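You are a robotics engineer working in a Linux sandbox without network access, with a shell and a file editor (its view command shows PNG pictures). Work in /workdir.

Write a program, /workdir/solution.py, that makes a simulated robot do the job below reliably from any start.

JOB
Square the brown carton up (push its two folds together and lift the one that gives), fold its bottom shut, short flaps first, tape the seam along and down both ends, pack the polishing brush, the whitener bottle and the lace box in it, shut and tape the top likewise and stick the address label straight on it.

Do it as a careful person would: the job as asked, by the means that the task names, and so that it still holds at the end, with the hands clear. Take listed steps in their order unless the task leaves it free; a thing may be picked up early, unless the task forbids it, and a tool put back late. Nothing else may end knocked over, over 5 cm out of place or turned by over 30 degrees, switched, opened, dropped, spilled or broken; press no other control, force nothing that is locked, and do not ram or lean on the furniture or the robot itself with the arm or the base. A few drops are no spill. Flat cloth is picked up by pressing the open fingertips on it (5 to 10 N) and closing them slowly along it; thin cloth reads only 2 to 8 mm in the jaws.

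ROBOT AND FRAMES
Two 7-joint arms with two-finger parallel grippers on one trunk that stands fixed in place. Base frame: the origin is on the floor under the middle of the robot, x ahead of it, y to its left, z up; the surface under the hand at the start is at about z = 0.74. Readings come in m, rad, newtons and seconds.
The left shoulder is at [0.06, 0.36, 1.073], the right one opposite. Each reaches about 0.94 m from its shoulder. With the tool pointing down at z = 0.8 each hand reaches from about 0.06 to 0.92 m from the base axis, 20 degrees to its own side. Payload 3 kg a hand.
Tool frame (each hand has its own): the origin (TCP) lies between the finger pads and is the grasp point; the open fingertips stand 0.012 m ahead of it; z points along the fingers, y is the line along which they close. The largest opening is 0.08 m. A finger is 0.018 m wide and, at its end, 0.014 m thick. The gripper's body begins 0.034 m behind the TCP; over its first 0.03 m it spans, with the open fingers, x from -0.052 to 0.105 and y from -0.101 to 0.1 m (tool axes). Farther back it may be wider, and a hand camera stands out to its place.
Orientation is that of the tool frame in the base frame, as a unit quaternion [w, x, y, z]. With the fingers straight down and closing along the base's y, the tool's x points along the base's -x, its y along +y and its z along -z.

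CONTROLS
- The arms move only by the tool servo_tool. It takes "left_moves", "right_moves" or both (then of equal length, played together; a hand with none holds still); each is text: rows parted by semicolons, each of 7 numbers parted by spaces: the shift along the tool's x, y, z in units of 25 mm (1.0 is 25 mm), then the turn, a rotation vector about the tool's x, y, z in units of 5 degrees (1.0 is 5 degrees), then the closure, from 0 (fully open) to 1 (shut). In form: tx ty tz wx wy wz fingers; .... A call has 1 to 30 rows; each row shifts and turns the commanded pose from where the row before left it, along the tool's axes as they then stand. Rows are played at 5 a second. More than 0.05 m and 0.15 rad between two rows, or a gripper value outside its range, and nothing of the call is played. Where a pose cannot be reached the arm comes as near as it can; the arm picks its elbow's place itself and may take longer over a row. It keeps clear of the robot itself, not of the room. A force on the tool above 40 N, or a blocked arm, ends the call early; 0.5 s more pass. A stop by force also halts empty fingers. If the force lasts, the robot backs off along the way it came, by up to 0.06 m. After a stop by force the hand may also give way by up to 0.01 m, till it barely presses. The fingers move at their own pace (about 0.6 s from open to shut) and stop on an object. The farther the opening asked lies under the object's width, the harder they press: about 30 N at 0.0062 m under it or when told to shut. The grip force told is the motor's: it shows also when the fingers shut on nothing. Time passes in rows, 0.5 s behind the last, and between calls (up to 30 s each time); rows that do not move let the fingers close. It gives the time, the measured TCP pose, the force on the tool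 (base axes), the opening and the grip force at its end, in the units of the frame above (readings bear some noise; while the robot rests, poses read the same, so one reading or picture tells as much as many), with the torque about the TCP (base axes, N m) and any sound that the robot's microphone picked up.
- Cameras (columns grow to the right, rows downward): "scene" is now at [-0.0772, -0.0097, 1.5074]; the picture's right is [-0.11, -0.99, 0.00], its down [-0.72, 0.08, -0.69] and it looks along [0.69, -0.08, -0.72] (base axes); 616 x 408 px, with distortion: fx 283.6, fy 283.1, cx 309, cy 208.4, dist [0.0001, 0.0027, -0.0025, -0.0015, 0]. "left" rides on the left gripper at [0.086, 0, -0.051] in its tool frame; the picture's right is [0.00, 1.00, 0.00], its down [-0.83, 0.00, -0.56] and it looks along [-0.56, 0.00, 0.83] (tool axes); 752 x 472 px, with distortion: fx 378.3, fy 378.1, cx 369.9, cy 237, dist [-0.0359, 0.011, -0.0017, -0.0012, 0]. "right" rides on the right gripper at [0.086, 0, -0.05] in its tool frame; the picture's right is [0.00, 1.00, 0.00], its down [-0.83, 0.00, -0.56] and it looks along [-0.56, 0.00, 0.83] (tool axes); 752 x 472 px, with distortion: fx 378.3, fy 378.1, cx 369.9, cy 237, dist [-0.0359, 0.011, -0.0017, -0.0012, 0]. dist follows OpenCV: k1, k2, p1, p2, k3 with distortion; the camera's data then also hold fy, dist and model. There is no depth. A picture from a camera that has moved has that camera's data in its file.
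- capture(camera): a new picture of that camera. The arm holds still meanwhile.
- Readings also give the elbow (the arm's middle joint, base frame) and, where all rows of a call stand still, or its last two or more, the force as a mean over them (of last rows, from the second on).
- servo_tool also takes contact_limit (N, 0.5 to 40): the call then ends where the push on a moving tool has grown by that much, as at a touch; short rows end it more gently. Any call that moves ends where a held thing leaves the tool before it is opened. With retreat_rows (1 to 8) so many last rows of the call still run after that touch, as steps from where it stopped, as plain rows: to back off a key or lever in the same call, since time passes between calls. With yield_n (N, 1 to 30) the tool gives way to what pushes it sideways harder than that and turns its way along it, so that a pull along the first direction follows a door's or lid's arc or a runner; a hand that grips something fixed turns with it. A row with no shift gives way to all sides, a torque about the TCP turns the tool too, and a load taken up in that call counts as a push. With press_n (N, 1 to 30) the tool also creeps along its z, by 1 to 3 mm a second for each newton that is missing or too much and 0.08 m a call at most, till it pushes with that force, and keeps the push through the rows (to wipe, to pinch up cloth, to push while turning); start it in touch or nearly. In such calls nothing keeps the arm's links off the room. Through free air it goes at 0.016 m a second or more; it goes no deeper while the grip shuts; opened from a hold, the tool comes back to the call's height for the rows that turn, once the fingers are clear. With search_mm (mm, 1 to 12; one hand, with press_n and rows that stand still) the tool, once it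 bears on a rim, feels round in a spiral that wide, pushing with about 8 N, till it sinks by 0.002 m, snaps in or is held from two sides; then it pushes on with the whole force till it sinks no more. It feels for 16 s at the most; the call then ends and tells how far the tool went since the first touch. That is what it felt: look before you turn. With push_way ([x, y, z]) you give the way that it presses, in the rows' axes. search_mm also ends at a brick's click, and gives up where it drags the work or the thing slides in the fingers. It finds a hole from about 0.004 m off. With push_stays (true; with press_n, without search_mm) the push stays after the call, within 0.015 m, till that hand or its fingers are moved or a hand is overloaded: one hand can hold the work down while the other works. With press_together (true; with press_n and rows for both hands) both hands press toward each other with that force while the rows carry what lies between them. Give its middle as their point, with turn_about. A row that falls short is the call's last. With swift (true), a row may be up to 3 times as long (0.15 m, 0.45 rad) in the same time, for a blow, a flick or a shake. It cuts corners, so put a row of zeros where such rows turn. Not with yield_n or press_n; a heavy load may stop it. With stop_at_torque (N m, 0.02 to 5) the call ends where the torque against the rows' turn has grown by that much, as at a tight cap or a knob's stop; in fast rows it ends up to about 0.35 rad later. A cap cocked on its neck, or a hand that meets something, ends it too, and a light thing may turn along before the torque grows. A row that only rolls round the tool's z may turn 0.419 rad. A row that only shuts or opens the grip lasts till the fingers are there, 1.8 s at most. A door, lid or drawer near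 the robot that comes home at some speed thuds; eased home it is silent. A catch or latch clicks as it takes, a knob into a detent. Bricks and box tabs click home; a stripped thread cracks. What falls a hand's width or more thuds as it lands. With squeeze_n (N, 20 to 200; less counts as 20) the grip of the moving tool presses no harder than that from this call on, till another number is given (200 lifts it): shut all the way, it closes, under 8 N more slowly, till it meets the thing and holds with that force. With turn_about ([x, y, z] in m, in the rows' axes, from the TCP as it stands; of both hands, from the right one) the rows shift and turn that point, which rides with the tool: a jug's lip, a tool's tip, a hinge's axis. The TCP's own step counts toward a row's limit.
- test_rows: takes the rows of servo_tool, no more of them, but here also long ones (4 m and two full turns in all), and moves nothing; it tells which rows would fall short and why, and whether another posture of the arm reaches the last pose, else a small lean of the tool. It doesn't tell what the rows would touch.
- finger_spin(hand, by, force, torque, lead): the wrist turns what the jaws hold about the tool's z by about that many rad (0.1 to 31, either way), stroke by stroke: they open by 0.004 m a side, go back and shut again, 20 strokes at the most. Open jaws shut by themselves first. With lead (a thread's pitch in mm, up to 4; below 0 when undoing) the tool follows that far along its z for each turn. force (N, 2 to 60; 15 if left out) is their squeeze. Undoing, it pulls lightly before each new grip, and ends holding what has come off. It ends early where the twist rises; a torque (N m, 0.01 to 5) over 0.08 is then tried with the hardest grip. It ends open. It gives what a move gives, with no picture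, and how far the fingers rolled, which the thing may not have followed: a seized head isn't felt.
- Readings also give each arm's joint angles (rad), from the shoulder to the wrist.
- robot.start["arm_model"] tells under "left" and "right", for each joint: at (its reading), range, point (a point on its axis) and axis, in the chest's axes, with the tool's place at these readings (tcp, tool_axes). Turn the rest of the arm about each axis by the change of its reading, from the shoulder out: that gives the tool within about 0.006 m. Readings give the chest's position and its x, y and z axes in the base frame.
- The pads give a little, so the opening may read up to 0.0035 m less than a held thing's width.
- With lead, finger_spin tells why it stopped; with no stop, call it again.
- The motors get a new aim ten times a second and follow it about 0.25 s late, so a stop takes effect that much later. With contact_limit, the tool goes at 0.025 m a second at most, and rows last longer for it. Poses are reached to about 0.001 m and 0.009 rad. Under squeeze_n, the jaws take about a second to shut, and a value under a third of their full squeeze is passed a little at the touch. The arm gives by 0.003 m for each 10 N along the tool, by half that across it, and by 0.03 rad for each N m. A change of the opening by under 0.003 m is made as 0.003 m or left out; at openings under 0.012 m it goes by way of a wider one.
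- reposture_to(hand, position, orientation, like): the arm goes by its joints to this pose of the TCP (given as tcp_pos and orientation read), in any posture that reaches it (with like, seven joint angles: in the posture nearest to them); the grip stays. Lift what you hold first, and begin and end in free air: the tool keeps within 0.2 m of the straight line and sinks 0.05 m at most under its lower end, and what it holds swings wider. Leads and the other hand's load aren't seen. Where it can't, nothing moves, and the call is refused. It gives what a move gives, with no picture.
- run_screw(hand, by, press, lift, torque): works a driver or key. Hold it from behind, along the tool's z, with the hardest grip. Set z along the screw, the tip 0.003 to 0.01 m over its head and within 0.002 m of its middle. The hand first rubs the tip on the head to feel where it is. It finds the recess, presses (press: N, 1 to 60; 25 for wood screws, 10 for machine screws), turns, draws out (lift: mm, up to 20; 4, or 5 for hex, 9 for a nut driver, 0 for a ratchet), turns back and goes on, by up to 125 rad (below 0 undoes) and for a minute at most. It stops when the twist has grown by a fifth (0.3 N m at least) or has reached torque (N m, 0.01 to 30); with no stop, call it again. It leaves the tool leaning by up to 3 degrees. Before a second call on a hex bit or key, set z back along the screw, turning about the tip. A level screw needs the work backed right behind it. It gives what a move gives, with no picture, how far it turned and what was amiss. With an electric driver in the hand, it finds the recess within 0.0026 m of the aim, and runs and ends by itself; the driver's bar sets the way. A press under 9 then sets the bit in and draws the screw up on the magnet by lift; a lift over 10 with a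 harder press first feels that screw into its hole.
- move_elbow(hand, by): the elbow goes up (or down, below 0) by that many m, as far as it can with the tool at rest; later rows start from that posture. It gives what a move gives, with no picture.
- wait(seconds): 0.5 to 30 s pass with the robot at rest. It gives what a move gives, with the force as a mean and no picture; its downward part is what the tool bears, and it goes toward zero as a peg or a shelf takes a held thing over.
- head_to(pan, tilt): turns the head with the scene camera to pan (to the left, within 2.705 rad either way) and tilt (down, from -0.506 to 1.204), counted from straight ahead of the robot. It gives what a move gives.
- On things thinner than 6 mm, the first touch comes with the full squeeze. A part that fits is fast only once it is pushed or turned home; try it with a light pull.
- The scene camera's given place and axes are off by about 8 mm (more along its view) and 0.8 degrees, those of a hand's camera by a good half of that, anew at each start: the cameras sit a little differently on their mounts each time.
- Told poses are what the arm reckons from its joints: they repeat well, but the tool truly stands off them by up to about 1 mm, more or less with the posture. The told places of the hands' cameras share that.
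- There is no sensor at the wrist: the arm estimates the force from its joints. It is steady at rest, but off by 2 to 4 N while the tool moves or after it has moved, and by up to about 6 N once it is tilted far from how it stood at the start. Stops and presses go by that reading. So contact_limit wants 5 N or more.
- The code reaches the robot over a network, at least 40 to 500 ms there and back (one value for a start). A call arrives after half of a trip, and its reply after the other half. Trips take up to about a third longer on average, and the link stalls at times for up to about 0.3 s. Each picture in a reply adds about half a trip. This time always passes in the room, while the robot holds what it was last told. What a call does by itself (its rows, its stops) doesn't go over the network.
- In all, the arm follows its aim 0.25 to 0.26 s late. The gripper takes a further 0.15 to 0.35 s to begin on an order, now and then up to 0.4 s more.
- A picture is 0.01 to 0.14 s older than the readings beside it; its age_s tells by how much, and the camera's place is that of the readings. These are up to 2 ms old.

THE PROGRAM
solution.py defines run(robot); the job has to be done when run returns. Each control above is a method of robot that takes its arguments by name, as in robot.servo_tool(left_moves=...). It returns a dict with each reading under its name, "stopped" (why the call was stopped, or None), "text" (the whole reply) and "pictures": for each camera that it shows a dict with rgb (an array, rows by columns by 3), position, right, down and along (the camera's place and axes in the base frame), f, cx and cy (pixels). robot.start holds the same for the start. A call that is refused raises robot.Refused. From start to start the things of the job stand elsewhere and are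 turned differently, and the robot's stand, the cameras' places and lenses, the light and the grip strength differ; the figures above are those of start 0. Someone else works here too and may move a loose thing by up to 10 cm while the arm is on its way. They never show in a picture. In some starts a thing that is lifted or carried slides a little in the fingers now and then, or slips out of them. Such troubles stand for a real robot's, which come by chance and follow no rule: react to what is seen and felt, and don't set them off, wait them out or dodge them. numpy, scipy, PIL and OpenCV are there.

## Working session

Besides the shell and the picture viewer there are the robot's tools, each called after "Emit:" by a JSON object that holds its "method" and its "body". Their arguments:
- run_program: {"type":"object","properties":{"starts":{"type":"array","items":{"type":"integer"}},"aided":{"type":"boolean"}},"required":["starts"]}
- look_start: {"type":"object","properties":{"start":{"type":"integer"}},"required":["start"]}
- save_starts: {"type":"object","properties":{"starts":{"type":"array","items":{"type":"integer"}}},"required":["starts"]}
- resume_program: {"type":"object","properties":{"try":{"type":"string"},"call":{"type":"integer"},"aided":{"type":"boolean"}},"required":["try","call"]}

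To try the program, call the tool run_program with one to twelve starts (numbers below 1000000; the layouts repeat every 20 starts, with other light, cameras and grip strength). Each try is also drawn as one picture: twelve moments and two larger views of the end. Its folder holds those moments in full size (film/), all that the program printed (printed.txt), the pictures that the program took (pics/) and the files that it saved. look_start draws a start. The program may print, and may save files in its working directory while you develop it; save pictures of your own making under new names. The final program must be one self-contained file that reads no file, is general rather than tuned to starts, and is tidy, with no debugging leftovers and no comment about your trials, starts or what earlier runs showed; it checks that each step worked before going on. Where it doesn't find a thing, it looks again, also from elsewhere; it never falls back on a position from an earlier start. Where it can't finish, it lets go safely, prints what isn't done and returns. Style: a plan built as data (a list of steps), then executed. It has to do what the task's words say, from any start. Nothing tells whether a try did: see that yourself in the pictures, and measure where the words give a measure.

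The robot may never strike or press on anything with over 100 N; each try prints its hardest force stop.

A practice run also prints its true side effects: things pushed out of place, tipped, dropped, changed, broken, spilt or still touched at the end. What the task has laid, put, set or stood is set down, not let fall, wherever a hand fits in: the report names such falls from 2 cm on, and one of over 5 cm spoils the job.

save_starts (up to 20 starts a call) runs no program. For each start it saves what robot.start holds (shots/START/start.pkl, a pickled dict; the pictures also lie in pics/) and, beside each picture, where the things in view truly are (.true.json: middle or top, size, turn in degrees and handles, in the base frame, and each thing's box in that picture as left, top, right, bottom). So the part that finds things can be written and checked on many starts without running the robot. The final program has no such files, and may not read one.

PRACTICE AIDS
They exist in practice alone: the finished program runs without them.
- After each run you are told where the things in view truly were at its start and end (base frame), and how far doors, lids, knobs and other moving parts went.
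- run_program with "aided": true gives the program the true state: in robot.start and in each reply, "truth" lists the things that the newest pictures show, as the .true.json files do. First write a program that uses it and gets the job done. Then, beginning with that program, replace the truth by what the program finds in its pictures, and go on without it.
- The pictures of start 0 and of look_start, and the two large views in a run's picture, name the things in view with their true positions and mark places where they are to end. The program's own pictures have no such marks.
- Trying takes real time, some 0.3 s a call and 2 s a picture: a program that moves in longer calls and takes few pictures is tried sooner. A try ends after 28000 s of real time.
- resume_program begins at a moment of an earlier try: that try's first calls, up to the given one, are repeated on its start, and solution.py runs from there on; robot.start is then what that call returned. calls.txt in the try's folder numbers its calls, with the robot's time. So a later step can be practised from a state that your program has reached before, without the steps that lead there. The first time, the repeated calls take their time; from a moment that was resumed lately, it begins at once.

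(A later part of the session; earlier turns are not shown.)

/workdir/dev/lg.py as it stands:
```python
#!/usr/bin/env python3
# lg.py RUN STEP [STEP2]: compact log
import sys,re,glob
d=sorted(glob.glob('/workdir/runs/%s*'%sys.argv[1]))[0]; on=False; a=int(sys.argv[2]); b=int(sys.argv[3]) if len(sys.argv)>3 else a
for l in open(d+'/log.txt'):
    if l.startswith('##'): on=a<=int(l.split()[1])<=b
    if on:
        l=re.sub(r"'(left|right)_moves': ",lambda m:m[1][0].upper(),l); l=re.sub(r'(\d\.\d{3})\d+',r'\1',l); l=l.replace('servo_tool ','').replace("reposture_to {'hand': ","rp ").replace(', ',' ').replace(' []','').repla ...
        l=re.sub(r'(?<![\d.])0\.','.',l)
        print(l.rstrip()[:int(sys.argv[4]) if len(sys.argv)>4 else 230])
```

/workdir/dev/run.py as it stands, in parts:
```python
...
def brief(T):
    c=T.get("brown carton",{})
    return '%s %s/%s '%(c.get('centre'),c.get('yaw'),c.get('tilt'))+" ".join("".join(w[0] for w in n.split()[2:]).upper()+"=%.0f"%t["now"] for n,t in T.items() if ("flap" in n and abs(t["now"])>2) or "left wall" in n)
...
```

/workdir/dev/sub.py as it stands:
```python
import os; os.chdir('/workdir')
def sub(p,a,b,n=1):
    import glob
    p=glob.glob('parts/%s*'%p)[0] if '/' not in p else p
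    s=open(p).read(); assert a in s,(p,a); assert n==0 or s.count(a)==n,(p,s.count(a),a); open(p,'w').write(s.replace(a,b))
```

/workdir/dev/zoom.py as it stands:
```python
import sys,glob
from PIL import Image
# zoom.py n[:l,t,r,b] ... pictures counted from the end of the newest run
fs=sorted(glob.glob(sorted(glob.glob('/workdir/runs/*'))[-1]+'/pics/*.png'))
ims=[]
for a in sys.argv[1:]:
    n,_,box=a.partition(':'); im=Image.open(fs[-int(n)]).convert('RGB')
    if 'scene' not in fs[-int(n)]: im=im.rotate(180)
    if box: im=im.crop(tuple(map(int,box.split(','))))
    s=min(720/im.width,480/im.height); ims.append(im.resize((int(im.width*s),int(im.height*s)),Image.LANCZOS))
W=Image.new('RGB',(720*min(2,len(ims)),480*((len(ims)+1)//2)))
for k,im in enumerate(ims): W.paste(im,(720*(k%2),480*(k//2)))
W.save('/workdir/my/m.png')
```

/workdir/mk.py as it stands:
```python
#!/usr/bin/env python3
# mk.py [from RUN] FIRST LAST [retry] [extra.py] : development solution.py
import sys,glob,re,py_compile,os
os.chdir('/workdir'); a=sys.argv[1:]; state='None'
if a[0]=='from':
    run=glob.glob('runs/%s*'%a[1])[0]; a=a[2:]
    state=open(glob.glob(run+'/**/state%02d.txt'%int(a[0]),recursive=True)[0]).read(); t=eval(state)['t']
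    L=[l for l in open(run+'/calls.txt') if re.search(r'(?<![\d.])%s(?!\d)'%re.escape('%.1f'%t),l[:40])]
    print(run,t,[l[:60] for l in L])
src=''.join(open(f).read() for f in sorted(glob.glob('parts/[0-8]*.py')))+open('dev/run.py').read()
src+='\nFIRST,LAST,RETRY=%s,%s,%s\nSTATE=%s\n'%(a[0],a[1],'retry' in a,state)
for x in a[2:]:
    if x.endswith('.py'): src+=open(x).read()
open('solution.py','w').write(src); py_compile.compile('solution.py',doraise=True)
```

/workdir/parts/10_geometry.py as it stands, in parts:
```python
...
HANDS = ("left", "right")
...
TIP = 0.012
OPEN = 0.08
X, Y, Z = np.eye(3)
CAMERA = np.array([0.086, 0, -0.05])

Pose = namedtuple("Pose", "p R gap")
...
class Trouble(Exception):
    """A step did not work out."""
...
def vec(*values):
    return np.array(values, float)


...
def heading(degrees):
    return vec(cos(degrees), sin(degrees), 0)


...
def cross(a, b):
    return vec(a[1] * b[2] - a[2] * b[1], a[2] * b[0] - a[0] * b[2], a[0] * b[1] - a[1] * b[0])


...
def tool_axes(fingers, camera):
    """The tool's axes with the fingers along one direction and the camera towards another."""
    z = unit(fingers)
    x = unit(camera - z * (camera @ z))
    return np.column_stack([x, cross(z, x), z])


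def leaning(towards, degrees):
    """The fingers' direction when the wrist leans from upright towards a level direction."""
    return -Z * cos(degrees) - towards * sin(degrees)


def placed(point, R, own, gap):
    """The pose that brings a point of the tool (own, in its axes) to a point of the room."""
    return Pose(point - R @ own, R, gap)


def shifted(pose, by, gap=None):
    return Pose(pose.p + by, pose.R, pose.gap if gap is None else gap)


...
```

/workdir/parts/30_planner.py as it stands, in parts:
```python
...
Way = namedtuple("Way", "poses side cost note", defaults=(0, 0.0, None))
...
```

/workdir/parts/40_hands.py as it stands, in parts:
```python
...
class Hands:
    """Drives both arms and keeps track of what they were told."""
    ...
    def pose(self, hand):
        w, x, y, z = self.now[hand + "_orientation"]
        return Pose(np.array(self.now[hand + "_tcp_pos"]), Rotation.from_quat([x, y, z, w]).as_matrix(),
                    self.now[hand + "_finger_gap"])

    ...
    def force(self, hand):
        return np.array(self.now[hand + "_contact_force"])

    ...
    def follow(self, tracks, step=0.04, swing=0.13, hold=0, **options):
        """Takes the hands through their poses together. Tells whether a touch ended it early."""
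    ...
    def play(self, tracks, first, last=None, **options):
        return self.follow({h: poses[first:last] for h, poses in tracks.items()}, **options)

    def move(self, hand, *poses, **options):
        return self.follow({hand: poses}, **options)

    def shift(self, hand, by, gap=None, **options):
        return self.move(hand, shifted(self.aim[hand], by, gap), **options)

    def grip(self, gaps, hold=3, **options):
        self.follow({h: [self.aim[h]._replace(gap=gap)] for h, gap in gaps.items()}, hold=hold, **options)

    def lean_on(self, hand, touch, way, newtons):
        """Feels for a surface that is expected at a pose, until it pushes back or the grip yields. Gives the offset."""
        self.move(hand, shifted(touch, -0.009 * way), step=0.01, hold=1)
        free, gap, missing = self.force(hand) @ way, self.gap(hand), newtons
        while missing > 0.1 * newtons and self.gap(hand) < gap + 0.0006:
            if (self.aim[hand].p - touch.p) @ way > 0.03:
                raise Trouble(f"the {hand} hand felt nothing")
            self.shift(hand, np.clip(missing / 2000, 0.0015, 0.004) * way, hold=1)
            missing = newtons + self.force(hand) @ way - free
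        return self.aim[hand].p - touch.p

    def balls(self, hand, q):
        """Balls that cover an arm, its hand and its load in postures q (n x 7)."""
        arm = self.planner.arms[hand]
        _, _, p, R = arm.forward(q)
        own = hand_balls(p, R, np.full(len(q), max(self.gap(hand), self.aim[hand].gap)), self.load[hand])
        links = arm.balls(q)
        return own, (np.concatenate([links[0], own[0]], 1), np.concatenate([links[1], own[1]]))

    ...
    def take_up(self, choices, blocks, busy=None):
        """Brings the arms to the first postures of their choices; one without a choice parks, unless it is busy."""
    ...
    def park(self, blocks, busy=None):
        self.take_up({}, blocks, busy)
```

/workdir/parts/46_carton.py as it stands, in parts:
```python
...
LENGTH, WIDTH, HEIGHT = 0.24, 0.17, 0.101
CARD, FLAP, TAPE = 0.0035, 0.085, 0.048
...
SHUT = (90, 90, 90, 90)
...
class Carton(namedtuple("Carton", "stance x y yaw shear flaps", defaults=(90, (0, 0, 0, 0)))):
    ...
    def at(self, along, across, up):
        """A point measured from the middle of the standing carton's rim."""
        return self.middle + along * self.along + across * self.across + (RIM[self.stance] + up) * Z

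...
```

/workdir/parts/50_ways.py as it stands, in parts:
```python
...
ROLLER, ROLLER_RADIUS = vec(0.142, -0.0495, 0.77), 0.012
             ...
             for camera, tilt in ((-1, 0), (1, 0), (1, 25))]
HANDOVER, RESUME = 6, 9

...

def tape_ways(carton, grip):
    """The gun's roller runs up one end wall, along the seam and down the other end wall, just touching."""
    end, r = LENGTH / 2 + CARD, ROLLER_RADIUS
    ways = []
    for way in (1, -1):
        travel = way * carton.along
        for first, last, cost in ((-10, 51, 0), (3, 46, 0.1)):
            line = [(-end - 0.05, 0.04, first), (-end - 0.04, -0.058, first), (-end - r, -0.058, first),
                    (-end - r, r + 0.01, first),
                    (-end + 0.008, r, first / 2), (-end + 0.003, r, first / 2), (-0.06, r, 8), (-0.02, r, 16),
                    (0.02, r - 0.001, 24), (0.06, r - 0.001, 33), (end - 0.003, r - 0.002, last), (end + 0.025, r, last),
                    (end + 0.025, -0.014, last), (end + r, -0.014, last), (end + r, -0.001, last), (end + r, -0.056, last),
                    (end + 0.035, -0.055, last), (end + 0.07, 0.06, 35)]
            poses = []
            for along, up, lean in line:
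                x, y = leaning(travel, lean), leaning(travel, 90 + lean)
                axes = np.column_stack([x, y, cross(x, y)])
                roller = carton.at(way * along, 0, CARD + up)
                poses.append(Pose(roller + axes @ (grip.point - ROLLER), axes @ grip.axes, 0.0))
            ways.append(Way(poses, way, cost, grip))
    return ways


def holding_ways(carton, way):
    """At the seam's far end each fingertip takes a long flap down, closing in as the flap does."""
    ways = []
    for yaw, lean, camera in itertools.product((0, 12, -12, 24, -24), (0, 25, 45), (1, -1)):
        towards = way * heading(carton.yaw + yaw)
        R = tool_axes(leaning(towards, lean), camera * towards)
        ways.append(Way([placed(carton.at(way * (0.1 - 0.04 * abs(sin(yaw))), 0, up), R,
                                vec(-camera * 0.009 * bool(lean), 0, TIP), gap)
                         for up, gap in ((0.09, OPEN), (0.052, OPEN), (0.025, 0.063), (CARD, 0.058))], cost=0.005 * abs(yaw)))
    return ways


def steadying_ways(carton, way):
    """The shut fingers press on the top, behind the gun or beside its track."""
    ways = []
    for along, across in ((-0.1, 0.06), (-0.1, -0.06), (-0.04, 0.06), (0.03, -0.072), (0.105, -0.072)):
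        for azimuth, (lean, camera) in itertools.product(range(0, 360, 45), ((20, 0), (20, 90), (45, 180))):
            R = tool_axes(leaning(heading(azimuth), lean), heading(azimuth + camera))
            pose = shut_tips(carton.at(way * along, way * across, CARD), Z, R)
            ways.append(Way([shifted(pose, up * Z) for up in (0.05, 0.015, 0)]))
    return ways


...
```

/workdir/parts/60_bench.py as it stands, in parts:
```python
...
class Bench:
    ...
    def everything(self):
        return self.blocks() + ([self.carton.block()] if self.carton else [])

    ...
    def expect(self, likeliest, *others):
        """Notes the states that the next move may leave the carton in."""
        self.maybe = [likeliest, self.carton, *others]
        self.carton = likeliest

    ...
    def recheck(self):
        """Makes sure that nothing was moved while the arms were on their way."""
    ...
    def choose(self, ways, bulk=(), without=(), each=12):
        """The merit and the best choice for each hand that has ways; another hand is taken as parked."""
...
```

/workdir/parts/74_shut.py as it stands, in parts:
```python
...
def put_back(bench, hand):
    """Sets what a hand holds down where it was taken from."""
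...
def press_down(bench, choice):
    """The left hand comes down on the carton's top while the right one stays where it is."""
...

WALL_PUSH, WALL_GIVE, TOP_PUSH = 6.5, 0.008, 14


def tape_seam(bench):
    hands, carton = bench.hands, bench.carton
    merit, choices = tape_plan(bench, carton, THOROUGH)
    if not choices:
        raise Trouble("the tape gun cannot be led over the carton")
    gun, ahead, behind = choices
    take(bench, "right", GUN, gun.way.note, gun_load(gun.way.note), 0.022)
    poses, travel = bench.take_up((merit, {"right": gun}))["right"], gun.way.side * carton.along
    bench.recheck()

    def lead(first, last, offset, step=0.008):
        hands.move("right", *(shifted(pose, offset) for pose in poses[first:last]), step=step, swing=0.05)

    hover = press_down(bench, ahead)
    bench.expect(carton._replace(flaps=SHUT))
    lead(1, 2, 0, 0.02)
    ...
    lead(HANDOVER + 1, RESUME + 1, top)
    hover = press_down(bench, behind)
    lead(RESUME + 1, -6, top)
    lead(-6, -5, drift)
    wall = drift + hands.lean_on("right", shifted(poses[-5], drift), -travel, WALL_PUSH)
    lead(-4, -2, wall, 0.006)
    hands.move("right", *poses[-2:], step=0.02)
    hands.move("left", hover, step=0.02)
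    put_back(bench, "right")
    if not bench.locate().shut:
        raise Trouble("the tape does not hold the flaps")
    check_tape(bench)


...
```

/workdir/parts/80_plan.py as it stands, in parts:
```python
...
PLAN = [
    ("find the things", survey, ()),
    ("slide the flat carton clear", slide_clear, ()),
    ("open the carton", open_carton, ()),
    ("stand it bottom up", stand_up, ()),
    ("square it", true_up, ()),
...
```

Emit:
{"method": "resume_program", "body": {"try": "036_start5", "call": 119, "aided": true}}

```text
start 5: the program ran to its end; ended at 527 s after 103 calls; force stops 1, the hardest at 48 N; side effects: wj carton is still touched; wj carton right is still touched; picture: runs/042_start5/film.png
truly, at the start (base frame, m): brown carton middle [0.514, -0.248, 0.742], turned -89.0 degrees; polishing brush middle [0.385, -0.021, 0.759], turned -164.0 degrees; brown carton inside top [0.469, -0.249, 0.828], turned -89.0 degrees; whitener bottle middle [0.37, 0.09, 0.775], turned -24.0 degrees; lace box middle [0.462, 0.131, 0.755], turned 178.0 degrees; address label middle [0.523, -0.015, 0.815], turned -87.0 degrees; label feeder middle [0.549, -0.013, 0.777], turned -87.0 degrees; brown carton back bottom flap middle [0.423, -0.42, 0.752], turned to 0.0 degrees (shut 90.0, open 0.0); brown carton front bottom flap middle [0.42, -0.25, 0.742], turned to 0.0 degrees (shut 90.0, open 0.0); brown carton left bottom flap middle [0.423, -0.215, 0.749], turned to 0.0 degrees (shut 90.0, open 0.0); brown carton back wall middle [0.517, -0.418, 0.752], turned to 178.0 degrees (shut 90.0, open 0.0); brown carton left wall middle [0.513, -0.213, 0.749], turned to 2.0 degrees (shut 90.0, open 0.0); brown carton back top flap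 middle [0.61, -0.416, 0.752], turned to 0.0 degrees (shut 90.0, open 0.0); brown carton front top flap middle [0.608, -0.247, 0.742], turned to 0.0 degrees (shut 90.0, open 0.0); brown carton left top flap middle [0.603, -0.212, 0.749], turned to 0.0 degrees (shut 90.0, open 0.0); steel rod middle [0.505, 0.302, 0.762], turned 0.0 degrees
truly, at the end (base frame, m): brown carton middle [0.384, -0.327, 0.876], turned -96.0 degrees; polishing brush middle [0.385, -0.021, 0.759], turned -164.0 degrees; brown carton inside top [0.471, -0.336, 0.921], turned -96.0 degrees; whitener bottle middle [0.37, 0.09, 0.775], turned -24.0 degrees; lace box middle [0.462, 0.131, 0.755], turned 178.0 degrees; address label middle [0.523, -0.015, 0.815], turned -87.0 degrees; brown carton right wall middle [0.459, -0.457, 0.876], turned to 89.7 degrees (shut 90.0, open 0.0); brown carton right bottom flap middle [0.463, -0.414, 0.921], turned to 93.0 degrees (shut 90.0, open 0.0); brown carton left bottom flap middle [0.478, -0.258, 0.92], turned to 93.4 degrees (shut 90.0, open 0.0); brown carton left wall middle [0.483, -0.215, 0.876], turned to 89.7 degrees (shut 90.0, open 0.0); brown carton front bottom flap middle [0.427, -0.331, 0.927], turned to 90.5 degrees (shut 90.0, open 0.0); brown carton right top flap middle [0.458, -0.456, 0.786], turned to 1.4 degrees (shut 90.0, open 0.0); brown carton back bottom flap middle [0.514, -0.341, 0.927], turned to 90.4 degrees (shut 90.0, open 0.0); brown carton left top flap middle [0.483, -0.214, 0.786], turned to -1.5 degrees (shut 90.0, open 0.0); brown carton back wall middle [0.557, -0.345, 0.876], turned to 90.3 degrees (shut 90.0, open 0.0); brown carton front top flap middle [0.383, -0.327, 0.783], turned to -1.2 degrees (shut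 90.0, open 0.0)
truly, parts that move: brown carton back bottom flap turns from 90 (shut) to 0 (open) degrees: 0 at the start, 0 to 90.5 on the way, 90.4 at the end; brown carton front bottom flap turns from 90 (shut) to 0 (open) degrees: 0 at the start, 0 to 90.5 on the way, 90.5 at the end; brown carton left bottom flap turns from 90 (shut) to 0 (open) degrees: 0 at the start, 0 to 100.5 on the way, 93.4 at the end; brown carton back wall turns from 90 (shut) to 0 (open) degrees: 178 at the start, 90.3 to 178 on the way, 90.3 at the end; brown carton left wall turns from 90 (shut) to 0 (open) degrees: 2 at the start, 2 to 89.7 on the way, 89.7 at the end; brown carton back top flap turns from 90 (shut) to 0 (open) degrees: 0 at the start, 0 to 17.9 on the way, 17.9 at the end; brown carton front top flap turns from 90 (shut) to 0 (open) degrees: 0 at the start, -1.6 to 1.2 on the way, -1.2 at the end; brown carton left top flap turns from 90 (shut) to 0 (open) degrees: 0 at the start, -1.5 to 0 on the way, -1.5 at the end
8 tape the bottom t=484 real 196 cpu 6 bottom up 0.5194 -0.2425 yaw -134.4 sh 90.3 fl [90. 90. 91. 90.] | [0.462, -0.181, 0.876] -135.0/90 LW=90 LBF=94 FBF=90 BBF=90 RBF=94
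FAILED 9 turn the carton over Trouble('stopped in row 5 (left hand): the force on the tool passed its limit at 48 N (the readings are from after the stop); the commanded pose is now the measured one') ['turn_over:1721', 'play:383', 'follow:370']
9 turn the carton over t=526 real 49 cpu 11 upright 0.4340 -0.3400 yaw -90.0 sh 90.0 fl [0 0 0 0] | [0.385, -0.327, 0.876] -96.0/90 RBF=93 LBF=93 LW=90 FBF=90 BBF=90
```

```bash
cd /workdir; dev/lg.py 042 8 9 260 | sed -n '17,120p' | grep -v ' rp ' | sed 's/l p\[.4[12][0-9]* .[34][0-9]* 1.[12][0-9]*\] F[^]]*\] g[^ ]* //' | cut -c1-150
```

```text
354.7 {L2} l p[.443 -.299 .990] F[-.1 -.1 .2] g79.6/0 r p[.661 -.113 1.159] F[-1.1 -4.0 -4.3] g22.1/46
358.3 {L14} l p[.443 -.301 .939] F[.6 .1 14.7] g57.7/0 r p[.661 -.113 1.159] F[-1.2 -4.0 -4.2] g22.1/45
360.8 {R5} l p[.443 -.300 .939] F[.5 .2 14.9] g57.7/0 r p[.653 -.118 1.060] F[-1.2 -4.6 -3.1] g22.1/45
362.1 {R3} l p[.443 -.300 .939] F[.2 1.0 15.0] g57.7/0 r p[.639 -.131 1.060] F[.2 -2.1 -4.6] g22.1/45
363.2 {R2} l p[.443 -.300 .939] F[.0 .5 15.2] g57.7/0 r p[.637 -.133 1.060] F[-.3 -3.5 -4.3] g22.1/45
364.3 {R2} l p[.443 -.300 .939] F[.3 .8 15.1] g57.7/0 r p[.634 -.136 1.061] F[-.7 -2.6 -2.9] g22.1/45
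365.5 {R2} l p[.443 -.300 .939] F[.3 .6 15.0] g57.7/0 r p[.631 -.138 1.061] F[.8 -.7 -4.1] g22.1/45
366.6 {R2} l p[.443 -.300 .939] F[.2 .4 15.0] g57.7/0 r p[.629 -.138 1.061] F[2.6 .0 -4.3] g22.1/45
367.7 {R2} l p[.443 -.301 .939] F[-.1 .7 15.3] g58.0/0 r p[.629 -.140 1.061] F[3.2 .3 -3.6] g22.1/44
368.9 {R2} l p[.443 -.301 .939] F[.0 .2 14.9] g58.0/0 r p[.628 -.141 1.061] F[3.1 .9 -2.5] g22.1/45
370.0 {R2} l p[.443 -.301 .939] F[-.2 .0 15.0] g58.0/0 r p[.627 -.141 1.061] F[3.7 .4 -3.2] g22.1/45
371.1 {R2} l p[.443 -.301 .939] F[-.8 -.7 15.1] g58.0/0 r p[.625 -.142 1.061] F[4.5 .9 -2.9] g22.1/45
372.2 {R2} l p[.443 -.301 .939] F[-.6 -.4 15.2] g58.0/0 r p[.625 -.143 1.061] F[4.1 1.4 -1.4] g22.1/45
373.4 {R2} l p[.443 -.301 .939] F[-.9 -.4 15.4] g58.0/0 r p[.624 -.144 1.061] F[2.5 .6 -1.5] g22.1/45
374.5 {R2} l p[.443 -.301 .939] F[-.7 -.6 15.0] g58.0/0 r p[.623 -.145 1.061] F[2.5 .6 -1.5] g22.4/46
375.7 {R2} l p[.443 -.301 .939] F[-.8 -.8 15.0] g58.0/0 r p[.621 -.146 1.061] F[3.3 1.1 -1.5] g22.4/45
376.8 {R2} l p[.443 -.301 .939] F[-1.0 -.8 15.4] g58.0/0 r p[.620 -.147 1.061] F[4.7 1.7 -1.5] g22.6/44
380.3 {R14} l p[.443 -.301 .939] F[-1.1 .0 15.8] g58.0/0 r p[.618 -.148 1.141] F[-1.1 -2.2 -3.8] g22.1/45 ['heard: rip rip']
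381.4 {R2} l p[.443 -.301 .939] F[-1.1 .0 16.1] g58.0/0 r p[.613 -.152 1.14] F[-2.2 -4.1 -3.3] g22.1/45
382.6 {R2} l p[.443 -.301 .939] F[-.8 .0 15.8] g58.0/0 r p[.613 -.153 1.136] F[-2.6 -4.3 -2.0] g22.1/45
383.7 {R2} l p[.443 -.301 .939] F[-.8 -.2 15.9] g58.0/0 r p[.613 -.152 1.131] F[-1.7 -3.7 -2.9] g22.1/45
384.8 {R2} l p[.443 -.301 .939] F[-.7 -.3 15.8] g58.0/0 r p[.613 -.153 1.128] F[-1.2 -4.5 -.6] g22.1/45
385.9 {R2} l p[.443 -.301 .939] F[-.6 -.2 15.6] g58.0/0 r p[.613 -.152 1.127] F[-.7 -4.4 8.5] g22.1/45
387.1 {R2} l p[.443 -.301 .939] F[-.7 .2 15.5] g58.0/0 r p[.613 -.152 1.127] F[-.3 -5.0 13.6] g22.1/44
390.2 {R12} l p[.443 -.301 .939] F[-.6 -.1 15.6] g58.0/0 r p[.556 -.203 1.129] F[.2 -3.2 15.4] g22.1/45 ['heard: rip rip']
391.9 {L5} l p[.443 -.300 1.027] F[-.2 -.2 -1.2] g80.1/0 r p[.556 -.203 1.129] F[-.1 -3.1 15.1] g22.1/45
403.4 {R27} r p[.403 -.334 1.111] F[-.6 -3.3 9.5] g21.8/45 ['heard: rip rip rip']
406.3 {L4} r p[.403 -.334 1.111] F[-.7 -3.7 9.0] g21.8/45
412.9 {L2} l p[.549 -.121 .959] F[-.4 .3 -.7] g.0/35 r p[.403 -.334 1.111] F[-3.0 -2.8 9.7] g21.8/45
414.9 {L6} l p[.550 -.121 .942] F[-.8 .7 15.5] g.0/35 r p[.403 -.334 1.111] F[-2.4 -2.5 9.0] g21.8/45
419.0 {R17} l p[.550 -.121 .942] F[-.5 .5 13.6] g.0/35 r p[.306 -.417 1.085] F[-2.6 -3.0 -3.2] g22.1/45 ['heard: rip']
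420.3 {R3} l p[.550 -.121 .942] F[-.4 .7 13.1] g.0/34 r p[.307 -.416 1.069] F[-2.9 -1.5 -1.5] g22.1/45
421.5 {R2} l p[.550 -.121 .942] F[.1 1.1 14.4] g.0/35 r p[.31 -.414 1.069] F[-2.6 -1.2 -2.8] g22.1/45
422.6 {R2} l p[.550 -.121 .942] F[.0 1.0 14.5] g.0/35 r p[.312 -.411 1.069] F[-2.2 -2.4 -2.6] g22.1/45
423.8 {R2} l p[.550 -.121 .942] F[.1 .9 14.5] g.0/35 r p[.315 -.410 1.068] F[-4.7 -3.1 -1.4] g22.1/45
424.9 {R2} l p[.550 -.121 .942] F[.0 1.0 14.5] g.0/35 r p[.316 -.409 1.069] F[-3.5 -5.2 -3.1] g22.1/45
426.0 {R2} l p[.550 -.121 .942] F[.0 .9 14.5] g.0/35 r p[.318 -.408 1.068] F[-2.7 -4.1 -2.4] g22.1/45
427.1 {R2} l p[.550 -.121 .942] F[.0 1.0 14.5] g.0/35 r p[.319 -.406 1.069] F[-3.0 -4.1 -3.5] g22.1/45
428.3 {R2} l p[.550 -.121 .942] F[.1 1.0 14.5] g.0/34 r p[.320 -.404 1.069] F[-2.6 -3.5 -4.4] g22.1/45
429.4 {R2} l p[.550 -.121 .942] F[.1 .9 14.6] g.0/35 r p[.322 -.403 1.068] F[-2.5 -4.3 -3.1] g22.1/45
430.5 {R2} l p[.550 -.121 .942] F[.0 1.0 14.5] g.0/35 r p[.324 -.401 1.069] F[-3.4 -4.8 -3.8] g22.1/46
431.7 {R2} l p[.550 -.121 .942] F[.1 1.0 13.9] g.0/35 r p[.326 -.401 1.068] F[-4.0 -6.0 -3.4] g22.1/45
432.8 {R2} l p[.550 -.121 .942] F[.1 1.0 14.5] g.0/35 r p[.326 -.400 1.068] F[-3.6 -5.7 -3.4] g22.1/45
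433.9 {R2} l p[.550 -.121 .942] F[.8 1.5 14.5] g.0/35 r p[.327 -.399 1.068] F[-4.3 -6.2 -3.2] g22.1/45
435.1 {R2} l p[.551 -.120 .942] F[2.0 2.2 14.4] g.0/35 r p[.328 -.398 1.068] F[-3.1 -5.9 -4.2] g22.1/45 ['heard: rip']
436.2 {R2} l p[.551 -.120 .942] F[1.9 3.2 14.6] g.0/34 r p[.33 -.397 1.068] F[-4.8 -7.1 -3.3] g22.1/45
437.3 {R2} l p[.551 -.120 .942] F[2.1 2.9 14.5] g.0/34 r p[.330 -.396 1.068] F[-5.1 -7.5 -2.4] g22.1/45
440.7 {R13} l p[.551 -.121 .942] F[-.6 1.5 14.6] g.0/35 r p[.331 -.397 1.026] F[-4.4 -4.7 -3.1] g22.1/46 ['heard: rip']
443.2 {R9} l p[.550 -.121 .942] F[.0 -.3 14.5] g.0/34 r p[.304 -.419 1.160] F[-2.8 -3.1 -1.8] g22.1/45 ['heard: snap']
444.5 {L3} l p[.548 -.121 .993] F[.9 .1 .2] g.0/34 r p[.304 -.419 1.160] F[-1.8 -3.1 -1.9] g22.1/45
460.9 {R6} r p[.534 -.674 .790] F[-.4 1.1 -4.0] g22.1/46
462.8 {R6} r p[.534 -.674 .77] F[-.8 2.3 -3.1] g22.1/45
464.8 {R4} r p[.534 -.674 .77] F[-2.2 2.6 .4] g60.1/0
466.5 {R5} r p[.534 -.673 .879] F[-.2 3.2 -.5] g60.1/0
470.5 capture 'scene'} [.462 -.181 .876] -135.0/90 RBF=94 BBF=90 FBF=90 LBF=94
475.7 capture 'right'} [.462 -.181 .876] -135.0/90 RBF=94 BBF=90 FBF=90
483.9 capture 'left'} [.462 -.181 .876] -135.0/90 LW=90 LBF=94 FBF=90 BBF=90 RBF=94
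## 9 turn the carton over
501.3 {L3 R3} l p[.636 -.122 .965] F[-.6 .3 .8] g60.3/0 r p[.402 -.362 .966] F[-.7 2.2 2.4] g60.1/0
501.3 capture 'scene'} [.462 -.181 .876] -135.0/90 LBF=94 LW=90 RBF=94 FBF=90 BBF=90
504.1 {L6 R6} l p[.629 -.130 .856] F[.2 .1 .7] g60.3/0 r p[.408 -.355 .855] F[-.9 .3 .7] g60.1/0
506.5 {L8 R8} l p[.616 -.143 .857] F[5.2 6.9 .4] g60.3/0 r p[.423 -.340 .855] F[-7.8 -5.5 1.9] g60.1/0
511.4 {L21 R21} l p[.433 -.204 .950] F[.3 .8 .2] g60.3/0 r p[.433 -.475 .950] F[-1.5 -2.3 1.1] g60.1/0
511.4 capture 'scene'} [.313 -.33 .876] -91.0/90 LBF=94 RBF=93 LW=90 BBF=90 FBF=90
517.6 {L25 R25} l p[.429 -.204 .962] F[-5.1 11.4 25.2] g57.7/0 r p[.439 -.473 .950] F[-1.5 -6.4 3.4] g59.8/0
517.6 capture 'scene'} [.342 -.335 .875] -92.0/91 RBF=93 LBF=100 LW=90 BBF=90 FBF=90 BTF=18
524.3 {L28 R28} l p[.433 -.205 .951] F[.8 1.1 -.4] g60.3/0 r p[.433 -.474 .952] F[-2.4 -2.4 1.3] g60.1/0
524.3 capture 'scene'} [.383 -.325 .876] -96.0/90 LBF=93 RBF=93 LW=90 FBF=90 BBF=90
526.3 {L10 R10} l p[.438 -.204 .939] F[.0 1.0 2.2] g60.3/0 r p[.436 -.475 .923] F[-.8 -3.1 6.1] g60.1/0 ['stops so far: 1 the hardest at 48 N' 'stoppe
526.3 capture 'scene'} [.384 -.327 .876] -96.0/90 RBF=93 LBF=93 LW=90 FBF=90 BBF=90
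```

```bash
cd /workdir; python3 dev/zoom.py 5:240,60,540,300 4:240,60,540,300 7 6
```

```text
(no output)
```

View /workdir/my/m.png

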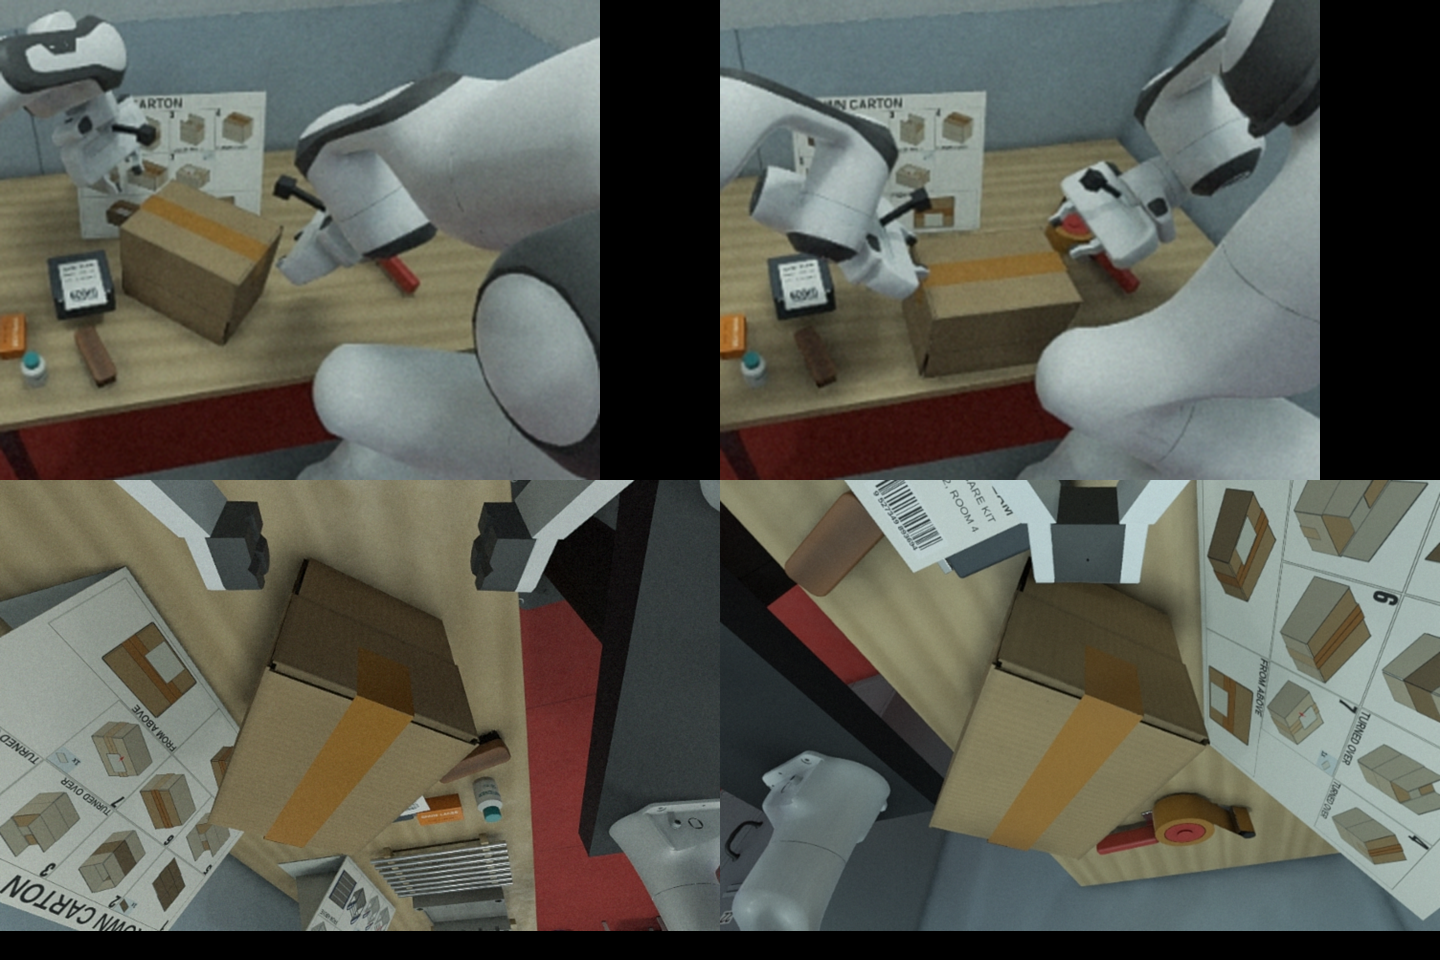

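```bash
cd /workdir; cat > /tmp/e.py <<'E'
exec(open('/workdir/dev/sub.py').read())
s=open('parts/50_ways.py').read()
a=s.index('def tape_ways'); b=s.index('def holding_ways')
s=s[:a]+'''def tape_ways(carton, grip):
    """The gun's roller runs up one end wall, along the seam and down the other end wall, clearing the corners."""
    end, r = LENGTH / 2 + CARD, ROLLER_RADIUS
    wall, top = end + r - 0.012, r - TOP_GIVE
    ways = []
    for way in (1, -1):
        travel = way * carton.along
        for first, last, cost in ((-10, 51, 0), (3, 46, 0.1)):
            line = [(-end - 0.05, 0.04, first), (-end - 0.03, -0.058, first), (-wall, -0.058, first),
                    (-wall, r + 0.012, first), (-end + 0.008, top, first / 2), (-end + 0.004, top, first / 2),
                    (-0.06, top, 8), (-0.02, top, 16), (0.02, top, 24), (0.06, top - 0.001, 33),
                    (end - 0.003, top - 0.001, last), (end + 0.028, r, last), (end + 0.028, -0.014, last),
                    (wall, -0.014, last), (wall, 0, last), (wall, -0.056, last),
                    (end + 0.035, -0.055, last), (end + 0.07, 0.06, 35)]
            poses = []
            for along, up, lean in line:
                x, y = leaning(travel, lean), leaning(travel, 90 + lean)
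                axes = np.column_stack([x, y, cross(x, y)])
                roller = carton.at(way * along, 0, CARD + up)
                poses.append(Pose(roller + axes @ (grip.point - ROLLER), axes @ grip.axes, 0.0))
            ways.append(Way(poses, way, cost, grip))
    return ways


'''+s[b:]
s=s.replace('HANDOVER, RESUME = 6, 9','HANDOVER, RESUME, TOP_GIVE = 6, 9, 0.006')
s=s.replace('''    for along, across in ((-0.1, 0.06), (-0.1, -0.06), (-0.04, 0.06), (0.03, -0.072), (0.105, -0.072)):''','''    for along, across in ((-0.05, 0), (-0.1, 0), (-0.1, 0.06), (-0.1, -0.06), (-0.04, 0.06), (0.03, -0.072)):''')
s=s.replace("for up in (0.05, 0.015, 0)]))","for up in (0.05, 0.015, 0)], cost=abs(along) + 5 * abs(across)))")
open('parts/50_ways.py','w').write(s)
s=open('parts/40_hands.py').read()
a=s.index('    def lean_on'); b=s.index('    def balls(self, hand, q)')
s=s[:a]+'''    def feel_down(self, hand, pose, above, below):
        """Lowers the hand until it bears on something near a pose. Gives the height of the first touch over that pose."""
        self.move(hand, shifted(pose, above * Z), step=0.01, hold=1)
        free = self.force(hand)[2]
        while self.force(hand)[2] < free + 6:
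            if self.aim[hand].p[2] < pose.p[2] - below:
                raise Trouble(f"the {hand} hand felt nothing")
            self.shift(hand, -0.003 * Z, hold=1)
        return self.aim[hand].p[2] + (self.force(hand)[2] - free) / STIFFNESS - pose.p[2]

'''+s[b:]
open('parts/40_hands.py','w').write(s)
sub('10','OPEN = 0.08\n','OPEN = 0.08\nSTIFFNESS = 2500\n')
s=open('parts/74_shut.py').read()
s=s.replace('''WALL_PUSH, WALL_GIVE, TOP_PUSH = 6.5, 0.008, 14


''','')
a=s.index('    poses, travel = bench.take_up((merit, {"right": gun}))'); b=s.index('    put_back(bench, "right")')
s=s[:a]+'''    tracks = bench.take_up((merit, {"right": gun}))
    bench.recheck()
    hover = press_down(bench, ahead)
    bench.expect(carton._replace(flaps=SHUT))
    hands.play(tracks, 1, 2, step=0.02)
    hands.play(tracks, 2, 4, step=0.006)
    longer = hands.feel_down("right", tracks["right"][4], 0.016, 0.02) - TOP_GIVE
    nose = gun.way.note.axes.T @ X
    tracks = {"right": [shifted(pose, -longer * pose.R @ nose) for pose in tracks["right"]]}
    hands.play(tracks, 4, HANDOVER + 1, step=0.008, swing=0.05)
    hands.move("left", hover, step=0.02)
    hands.park(bench.everything(), busy="right")
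    hands.play(tracks, HANDOVER + 1, RESUME + 1, step=0.008, swing=0.05)
    hover = press_down(bench, behind)
    hands.play(tracks, RESUME + 1, -5, step=0.008, swing=0.05)
    hands.play(tracks, -5, -2, step=0.005, hold=1)
    hands.play(tracks, -2, step=0.02)
    hands.move("left", hover, step=0.02)
'''+s[b:]
open('parts/74_shut.py','w').write(s)
E
python3 /tmp/e.py
cat > /tmp/x.py <<'E'
_play=Hands.play
def _p(self,tracks,first,last=None,**k):
    if first==3:
        for i in range(first,last):
            _play(self,tracks,i,i+1,**k); self.robot.capture(camera='scene')
        self.robot.capture(camera='left')
        raise Trouble('stop')
    _play(self,tracks,first,last,**k)
    if first==2: self.robot.capture(camera='left')
Hands.play=_p
E
./mk.py from 042 9 10 /tmp/x.py
```

```text
runs/042_start5 483.9 ['207 483.9 s reposture_to\n']
```

Emit:
{"method": "resume_program", "body": {"try": "042_start5", "call": 208, "aided": true}}

```text
start 5: the program ran to its end; ended at 521 s after 19 calls; force stops 0; side effects: none; picture: runs/043_start5/film.png
truly, at the start (base frame, m): brown carton middle [0.514, -0.248, 0.742], turned -89.0 degrees; polishing brush middle [0.385, -0.021, 0.759], turned -164.0 degrees; brown carton inside top [0.469, -0.249, 0.828], turned -89.0 degrees; whitener bottle middle [0.37, 0.09, 0.775], turned -24.0 degrees; lace box middle [0.462, 0.131, 0.755], turned 178.0 degrees; address label middle [0.523, -0.015, 0.815], turned -87.0 degrees; label feeder middle [0.549, -0.013, 0.777], turned -87.0 degrees; brown carton back bottom flap middle [0.423, -0.42, 0.752], turned to 0.0 degrees (shut 90.0, open 0.0); brown carton front bottom flap middle [0.42, -0.25, 0.742], turned to 0.0 degrees (shut 90.0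, open 0.0); brown carton left bottom flap middle [0.423, -0.215, 0.749], turned to 0.0 degrees (shut 90.0, open 0.0); brown carton back wall middle [0.517, -0.418, 0.752], turned to 178.0 degrees (shut 90.0, open 0.0); brown carton left wall middle [0.513, -0.213, 0.749], turned to 2.0 degrees (shut 90.0, open 0.0); brown carton back top flap middle [0.61, -0.416, 0.752], turned to 0.0 degrees (shut 90.0, open 0.0); brown carton front top flap middle [0.608, -0.247, 0.742], turned to 0.0 degrees (shut 90.0, open 0.0); brown carton left top flap middle [0.603, -0.212, 0.749], turned to 0.0 degrees (shut 90.0, open 0.0); steel rod middle [0.505, 0.302, 0.762], turned 0.0 degrees
truly, at the end (base frame, m): brown carton middle [0.527, -0.197, 0.876], turned -173.0 degrees; polishing brush middle [0.385, -0.021, 0.759], turned -164.0 degrees; brown carton inside top [0.537, -0.283, 0.921], turned -173.0 degrees; whitener bottle middle [0.37, 0.09, 0.775], turned -24.0 degrees; lace box middle [0.462, 0.131, 0.755], turned 178.0 degrees; address label middle [0.523, -0.015, 0.815], turned -87.0 degrees; brown carton right bottom flap middle [0.459, -0.293, 0.921], turned to 93.2 degrees (shut 90.0, open 0.0); brown carton front bottom flap middle [0.532, -0.24, 0.927], turned to 90.5 degrees (shut 90.0, open 0.0); brown carton right wall middle [0.416, -0.298, 0.876], turned to 89.7 degrees (shut 90.0, open 0.0); brown carton back bottom flap middle [0.542, -0.327, 0.927], turned to 90.4 degrees (shut 90.0, open 0.0); brown carton back wall middle [0.547, -0.369, 0.876], turned to 90.3 degrees (shut 90.0, open 0.0); brown carton right top flap middle [0.416, -0.297, 0.787], turned to 0.5 degrees (shut 90.0, open 0.0); brown carton front top flap middle [0.527, -0.198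, 0.783], turned to 0.9 degrees (shut 90.0, open 0.0); brown carton back top flap middle [0.547, -0.369, 0.783], turned to 0.7 degrees (shut 90.0, open 0.0); label feeder middle [0.549, -0.013, 0.777], turned -87.0 degrees; red tape gun middle [0.579, -0.651, 0.769], turned 8.0 degrees
truly, parts that move: brown carton back bottom flap turns from 90 (shut) to 0 (open) degrees: 0 at the start, 0 to 90.5 on the way, 90.4 at the end; brown carton front bottom flap turns from 90 (shut) to 0 (open) degrees: 0 at the start, 0 to 90.5 on the way, 90.5 at the end; brown carton left bottom flap turns from 90 (shut) to 0 (open) degrees: 0 at the start, 0 to 94.3 on the way, 93.7 at the end; brown carton back wall turns from 90 (shut) to 0 (open) degrees: 178 at the start, 90.3 to 178 on the way, 90.3 at the end; brown carton left wall turns from 90 (shut) to 0 (open) degrees: 2 at the start, 2 to 89.7 on the way, 89.7 at the end; brown carton back top flap turns from 90 (shut) to 0 (open) degrees: 0 at the start, 0 to 0.7 on the way, 0.7 at the end; brown carton front top flap turns from 90 (shut) to 0 (open) degrees: 0 at the start, -0.1 to 1.2 on the way, 0.9 at the end; brown carton left top flap turns from 90 (shut) to 0 (open) degrees: 0 at the start, -1.3 to 0 on the way, -1.3 at the end
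FAILED 9 turn the carton over Trouble('stop') ['turn_over:1707', '_p:1803']
9 turn the carton over t=520 real 50 cpu 11 upright 0.4340 -0.3000 yaw -180.0 sh 90.0 fl [0 0 0 0] | [0.527, -0.197, 0.876] -173.0/90 RBF=93 FBF=90 BBF=90 LBF=94
```

```bash
cd /workdir; dev/lg.py 043 9 9 260 | grep -v ' rp ' | cut -c1-150; ls runs/043*/pics | grep png | tr '\n' ' '
```

```text
## 9 turn the carton over
505.3 {L3 R3} l p[.424 -.149 .965] F[-.7 1.5 .0] g60.3/0 r p[.613 -.335 .966] F[-1.1 -.8 1.1] g60.1/0
505.3 capture 'scene'} [.462 -.181 .876] -135.0/90 BBF=90 FBF=90 RBF=94 LBF=94 LW=90
508.3 {L6 R6} l p[.432 -.155 .855] F[.1 .8 .4] g60.3/0 r p[.606 -.328 .856] F[-1.0 -1.7 .9] g60.1/0
510.6 {L8 R8} l p[.446 -.170 .855] F[-5.6 8.4 .2] g60.3/0 r p[.592 -.315 .857] F[4.9 -8.5 .2] g60.1/0
510.6 capture 'left'} [.46 -.18 .876] -135.0/90 BBF=90 FBF=90 RBF=94 LBF=94
512.3 {L3 R3} l p[.446 -.170 .875] F[-7.8 7.6 -1.3] g60.3/0 r p[.592 -.315 .878] F[7.8 -8.5 -1.7] g60.1/0
512.3 capture 'scene'} [.46 -.18 .876] -135.0/90 BBF=90 FBF=90 RBF=94 LBF=94
514.8 {L7 R7} l p[.439 -.173 .884] F[-4.8 10.0 -1.5] g60.3/0 r p[.542 -.351 .886] F[3.0 -11.3 1.1] g60.1/0
514.8 capture 'scene'} [.472 -.173 .876] -149.0/90 BBF=90 FBF=90 RBF=93 LBF=94
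517.3 {L7 R7} l p[.436 -.180 .901] F[-2.3 10.5 .7] g60.3/0 r p[.489 -.381 .903] F[.1 -10.9 .0] g60.1/0
517.3 capture 'scene'} [.504 -.18 .876] -165.0/90 FBF=90 BBF=90 RBF=93 LBF=94
520.0 {L8 R8} l p[.434 -.200 .949] F[.8 1.3 .3] g60.3/0 r p[.433 -.399 .950] F[-2.8 -2.0 1.2] g60.1/0
520.0 capture 'scene'} [.527 -.197 .876] -173.0/90 RBF=93 FBF=90 BBF=90 LBF=94
520.0 capture 'left'} [.527 -.197 .876] -173.0/90 RBF=93 FBF=90 BBF=90 LBF=94
520.0 capture 'scene'} [.527 -.197 .876] -173.0/90 RBF=93 FBF=90 BBF=90 LBF=94
251_left.png 257_scene.png 260_left.png 262_scene.png 264_scene.png 266_scene.png 268_scene.png 269_left.png 270_scene.png 
```

```bash
cd /workdir; cat > /tmp/x.py <<'E'
def clampway(carton,hand,lean,gap=0.06):
    wall=round(((90 if hand=="left" else -90)-(-180))/90); out=heading(carton.yaw+90*wall); half=WIDTH/2+CARD
    R=tool_axes(leaning(out,90-lean),Z)
    return [Way([placed(carton.middle+(half+off)*out+z*Z,R,vec(0.009*np.clip(lean/8,-1,1),0,TIP),gap) for z,off in ((0.98,0.03),(0.87,0.015),(0.87,0),(0.9,0))],note=out)]
def exp(b):
    h=b.hands
    for lean in (58,35,15):
        r=b.choose({k:clampway(b.carton,k,lean) for k in HANDS},each=60)
        if not r[1]: print(lean,'no'); continue
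        t=b.take_up(r); h.play(t,0,3,step=0.015)
        for sq in (0.004,0.009):
            P={k:shifted(t[k][2],-sq*r[1][k].way.note) for k in HANDS}
            h.follow({k:[P[k]] for k in HANDS},step=0.003,hold=2)
            h.follow({k:[shifted(P[k],0.025*Z)] for k in HANDS},step=0.004,hold=2)
            b.robot.capture(camera='scene'); print(lean,sq,h.force('left'),h.force('right'),brief(b.robot.T))
            h.follow({k:[P[k]] for k in HANDS},step=0.004,hold=1)
            h.play(t,1,2,step=0.004)
        h.play(t,0,1,step=0.02)
PLAN.insert(9,("exp",exp,()))
E
./mk.py from 042 9 10 /tmp/x.py
```

```text
runs/042_start5 483.9 ['207 483.9 s reposture_to\n']
```

Emit:
{"method": "resume_program", "body": {"try": "042_start5", "call": 208, "aided": true}}

```text
start 5: the program ran to its end; ended at 519 s after 17 calls; force stops 0; side effects: none; picture: runs/044_start5/film.png
truly, at the start (base frame, m): brown carton middle [0.514, -0.248, 0.742], turned -89.0 degrees; polishing brush middle [0.385, -0.021, 0.759], turned -164.0 degrees; brown carton inside top [0.469, -0.249, 0.828], turned -89.0 degrees; whitener bottle middle [0.37, 0.09, 0.775], turned -24.0 degrees; lace box middle [0.462, 0.131, 0.755], turned 178.0 degrees; address label middle [0.523, -0.015, 0.815], turned -87.0 degrees; label feeder middle [0.549, -0.013, 0.777], turned -87.0 degrees; brown carton back bottom flap middle [0.423, -0.42, 0.752], turned to 0.0 degrees (shut 90.0, open 0.0); brown carton front bottom flap middle [0.42, -0.25, 0.742], turned to 0.0 degrees (shut 90.0, open 0.0); brown carton left bottom flap middle [0.423, -0.215, 0.749], turned to 0.0 degrees (shut 90.0, open 0.0); brown carton back wall middle [0.517, -0.418, 0.752], turned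 to 178.0 degrees (shut 90.0, open 0.0); brown carton left wall middle [0.513, -0.213, 0.749], turned to 2.0 degrees (shut 90.0, open 0.0); brown carton back top flap middle [0.61, -0.416, 0.752], turned to 0.0 degrees (shut 90.0, open 0.0); brown carton front top flap middle [0.608, -0.247, 0.742], turned to 0.0 degrees (shut 90.0, open 0.0); brown carton left top flap middle [0.603, -0.212, 0.749], turned to 0.0 degrees (shut 90.0, open 0.0); steel rod middle [0.505, 0.302, 0.762], turned 0.0 degrees
truly, at the end (base frame, m): brown carton middle [0.46, -0.179, 0.876], turned -134.0 degrees; polishing brush middle [0.385, -0.021, 0.759], turned -164.0 degrees; brown carton inside top [0.522, -0.24, 0.921], turned -134.0 degrees; whitener bottle middle [0.37, 0.09, 0.775], turned -24.0 degrees; lace box middle [0.462, 0.131, 0.755], turned 178.0 degrees; address label middle [0.523, -0.015, 0.815], turned -87.0 degrees; brown carton back bottom flap middle [0.553, -0.271, 0.927], turned to 90.4 degrees (shut 90.0, open 0.0); brown carton front bottom flap middle [0.491, -0.209, 0.927], turned to 90.5 degrees (shut 90.0, open 0.0); brown carton back wall middle [0.583, -0.301, 0.876], turned to 90.3 degrees (shut 90.0, open 0.0); brown carton right bottom flap middle [0.467, -0.296, 0.921], turned to 92.9 degrees (shut 90.0, open 0.0); brown carton left bottom flap middle [0.577, -0.184, 0.921], turned to 93.4 degrees (shut 90.0, open 0.0); brown carton right wall middle [0.437, -0.327, 0.876], turned to 89.7 degrees (shut 90.0, open 0.0); brown carton front top flap middle [0.46, -0.179, 0.783], turned to 0.4 degrees (shut 90.0, open 0.0); brown carton left wall middle [0.607, -0.153, 0.876], turned to 89.7 degrees (shut 90.0, open 0.0); leaflet middle [0.798, -0.245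, 0.873], turned -96.0 degrees; brown carton right top flap middle [0.437, -0.327, 0.787], turned to 0.5 degrees (shut 90.0, open 0.0)
truly, parts that move: brown carton back bottom flap turns from 90 (shut) to 0 (open) degrees: 0 at the start, 0 to 90.4 on the way, 90.4 at the end; brown carton front bottom flap turns from 90 (shut) to 0 (open) degrees: 0 at the start, 0 to 90.5 on the way, 90.5 at the end; brown carton left bottom flap turns from 90 (shut) to 0 (open) degrees: 0 at the start, 0 to 94.2 on the way, 93.4 at the end; brown carton back wall turns from 90 (shut) to 0 (open) degrees: 178 at the start, 90.3 to 178 on the way, 90.3 at the end; brown carton left wall turns from 90 (shut) to 0 (open) degrees: 2 at the start, 2 to 89.7 on the way, 89.7 at the end; brown carton back top flap turns from 90 (shut) to 0 (open) degrees: 0 at the start, 0 to 0 on the way, 0 at the end; brown carton front top flap turns from 90 (shut) to 0 (open) degrees: 0 at the start, 0 to 1.2 on the way, 0.4 at the end; brown carton left top flap turns from 90 (shut) to 0 (open) degrees: 0 at the start, -1.3 to 0 on the way, -1.3 at the end
58 0.004 [-7.3  8.4 -0.9] [ 7.1 -9.2  1. ] [0.461, -0.18, 0.876] -135.0/90 BBF=90 FBF=90 RBF=93 LBF=94 LW=90
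58 0.009 [-16.4  17.8  -0.6] [ 16.4 -17.4  -1. ] [0.462, -0.18, 0.876] -135.0/90 BBF=90 FBF=90 RBF=93 LBF=94 LW=90
35 no
15 no
9 exp t=519 real 38 cpu 0 bottom up 0.5194 -0.2425 yaw -134.4 sh 90.3 fl [90. 90. 91. 90.] | [0.46, -0.179, 0.876] -134.0/90 BBF=90 FBF=90 RBF=93 LBF=93 LW=90
```

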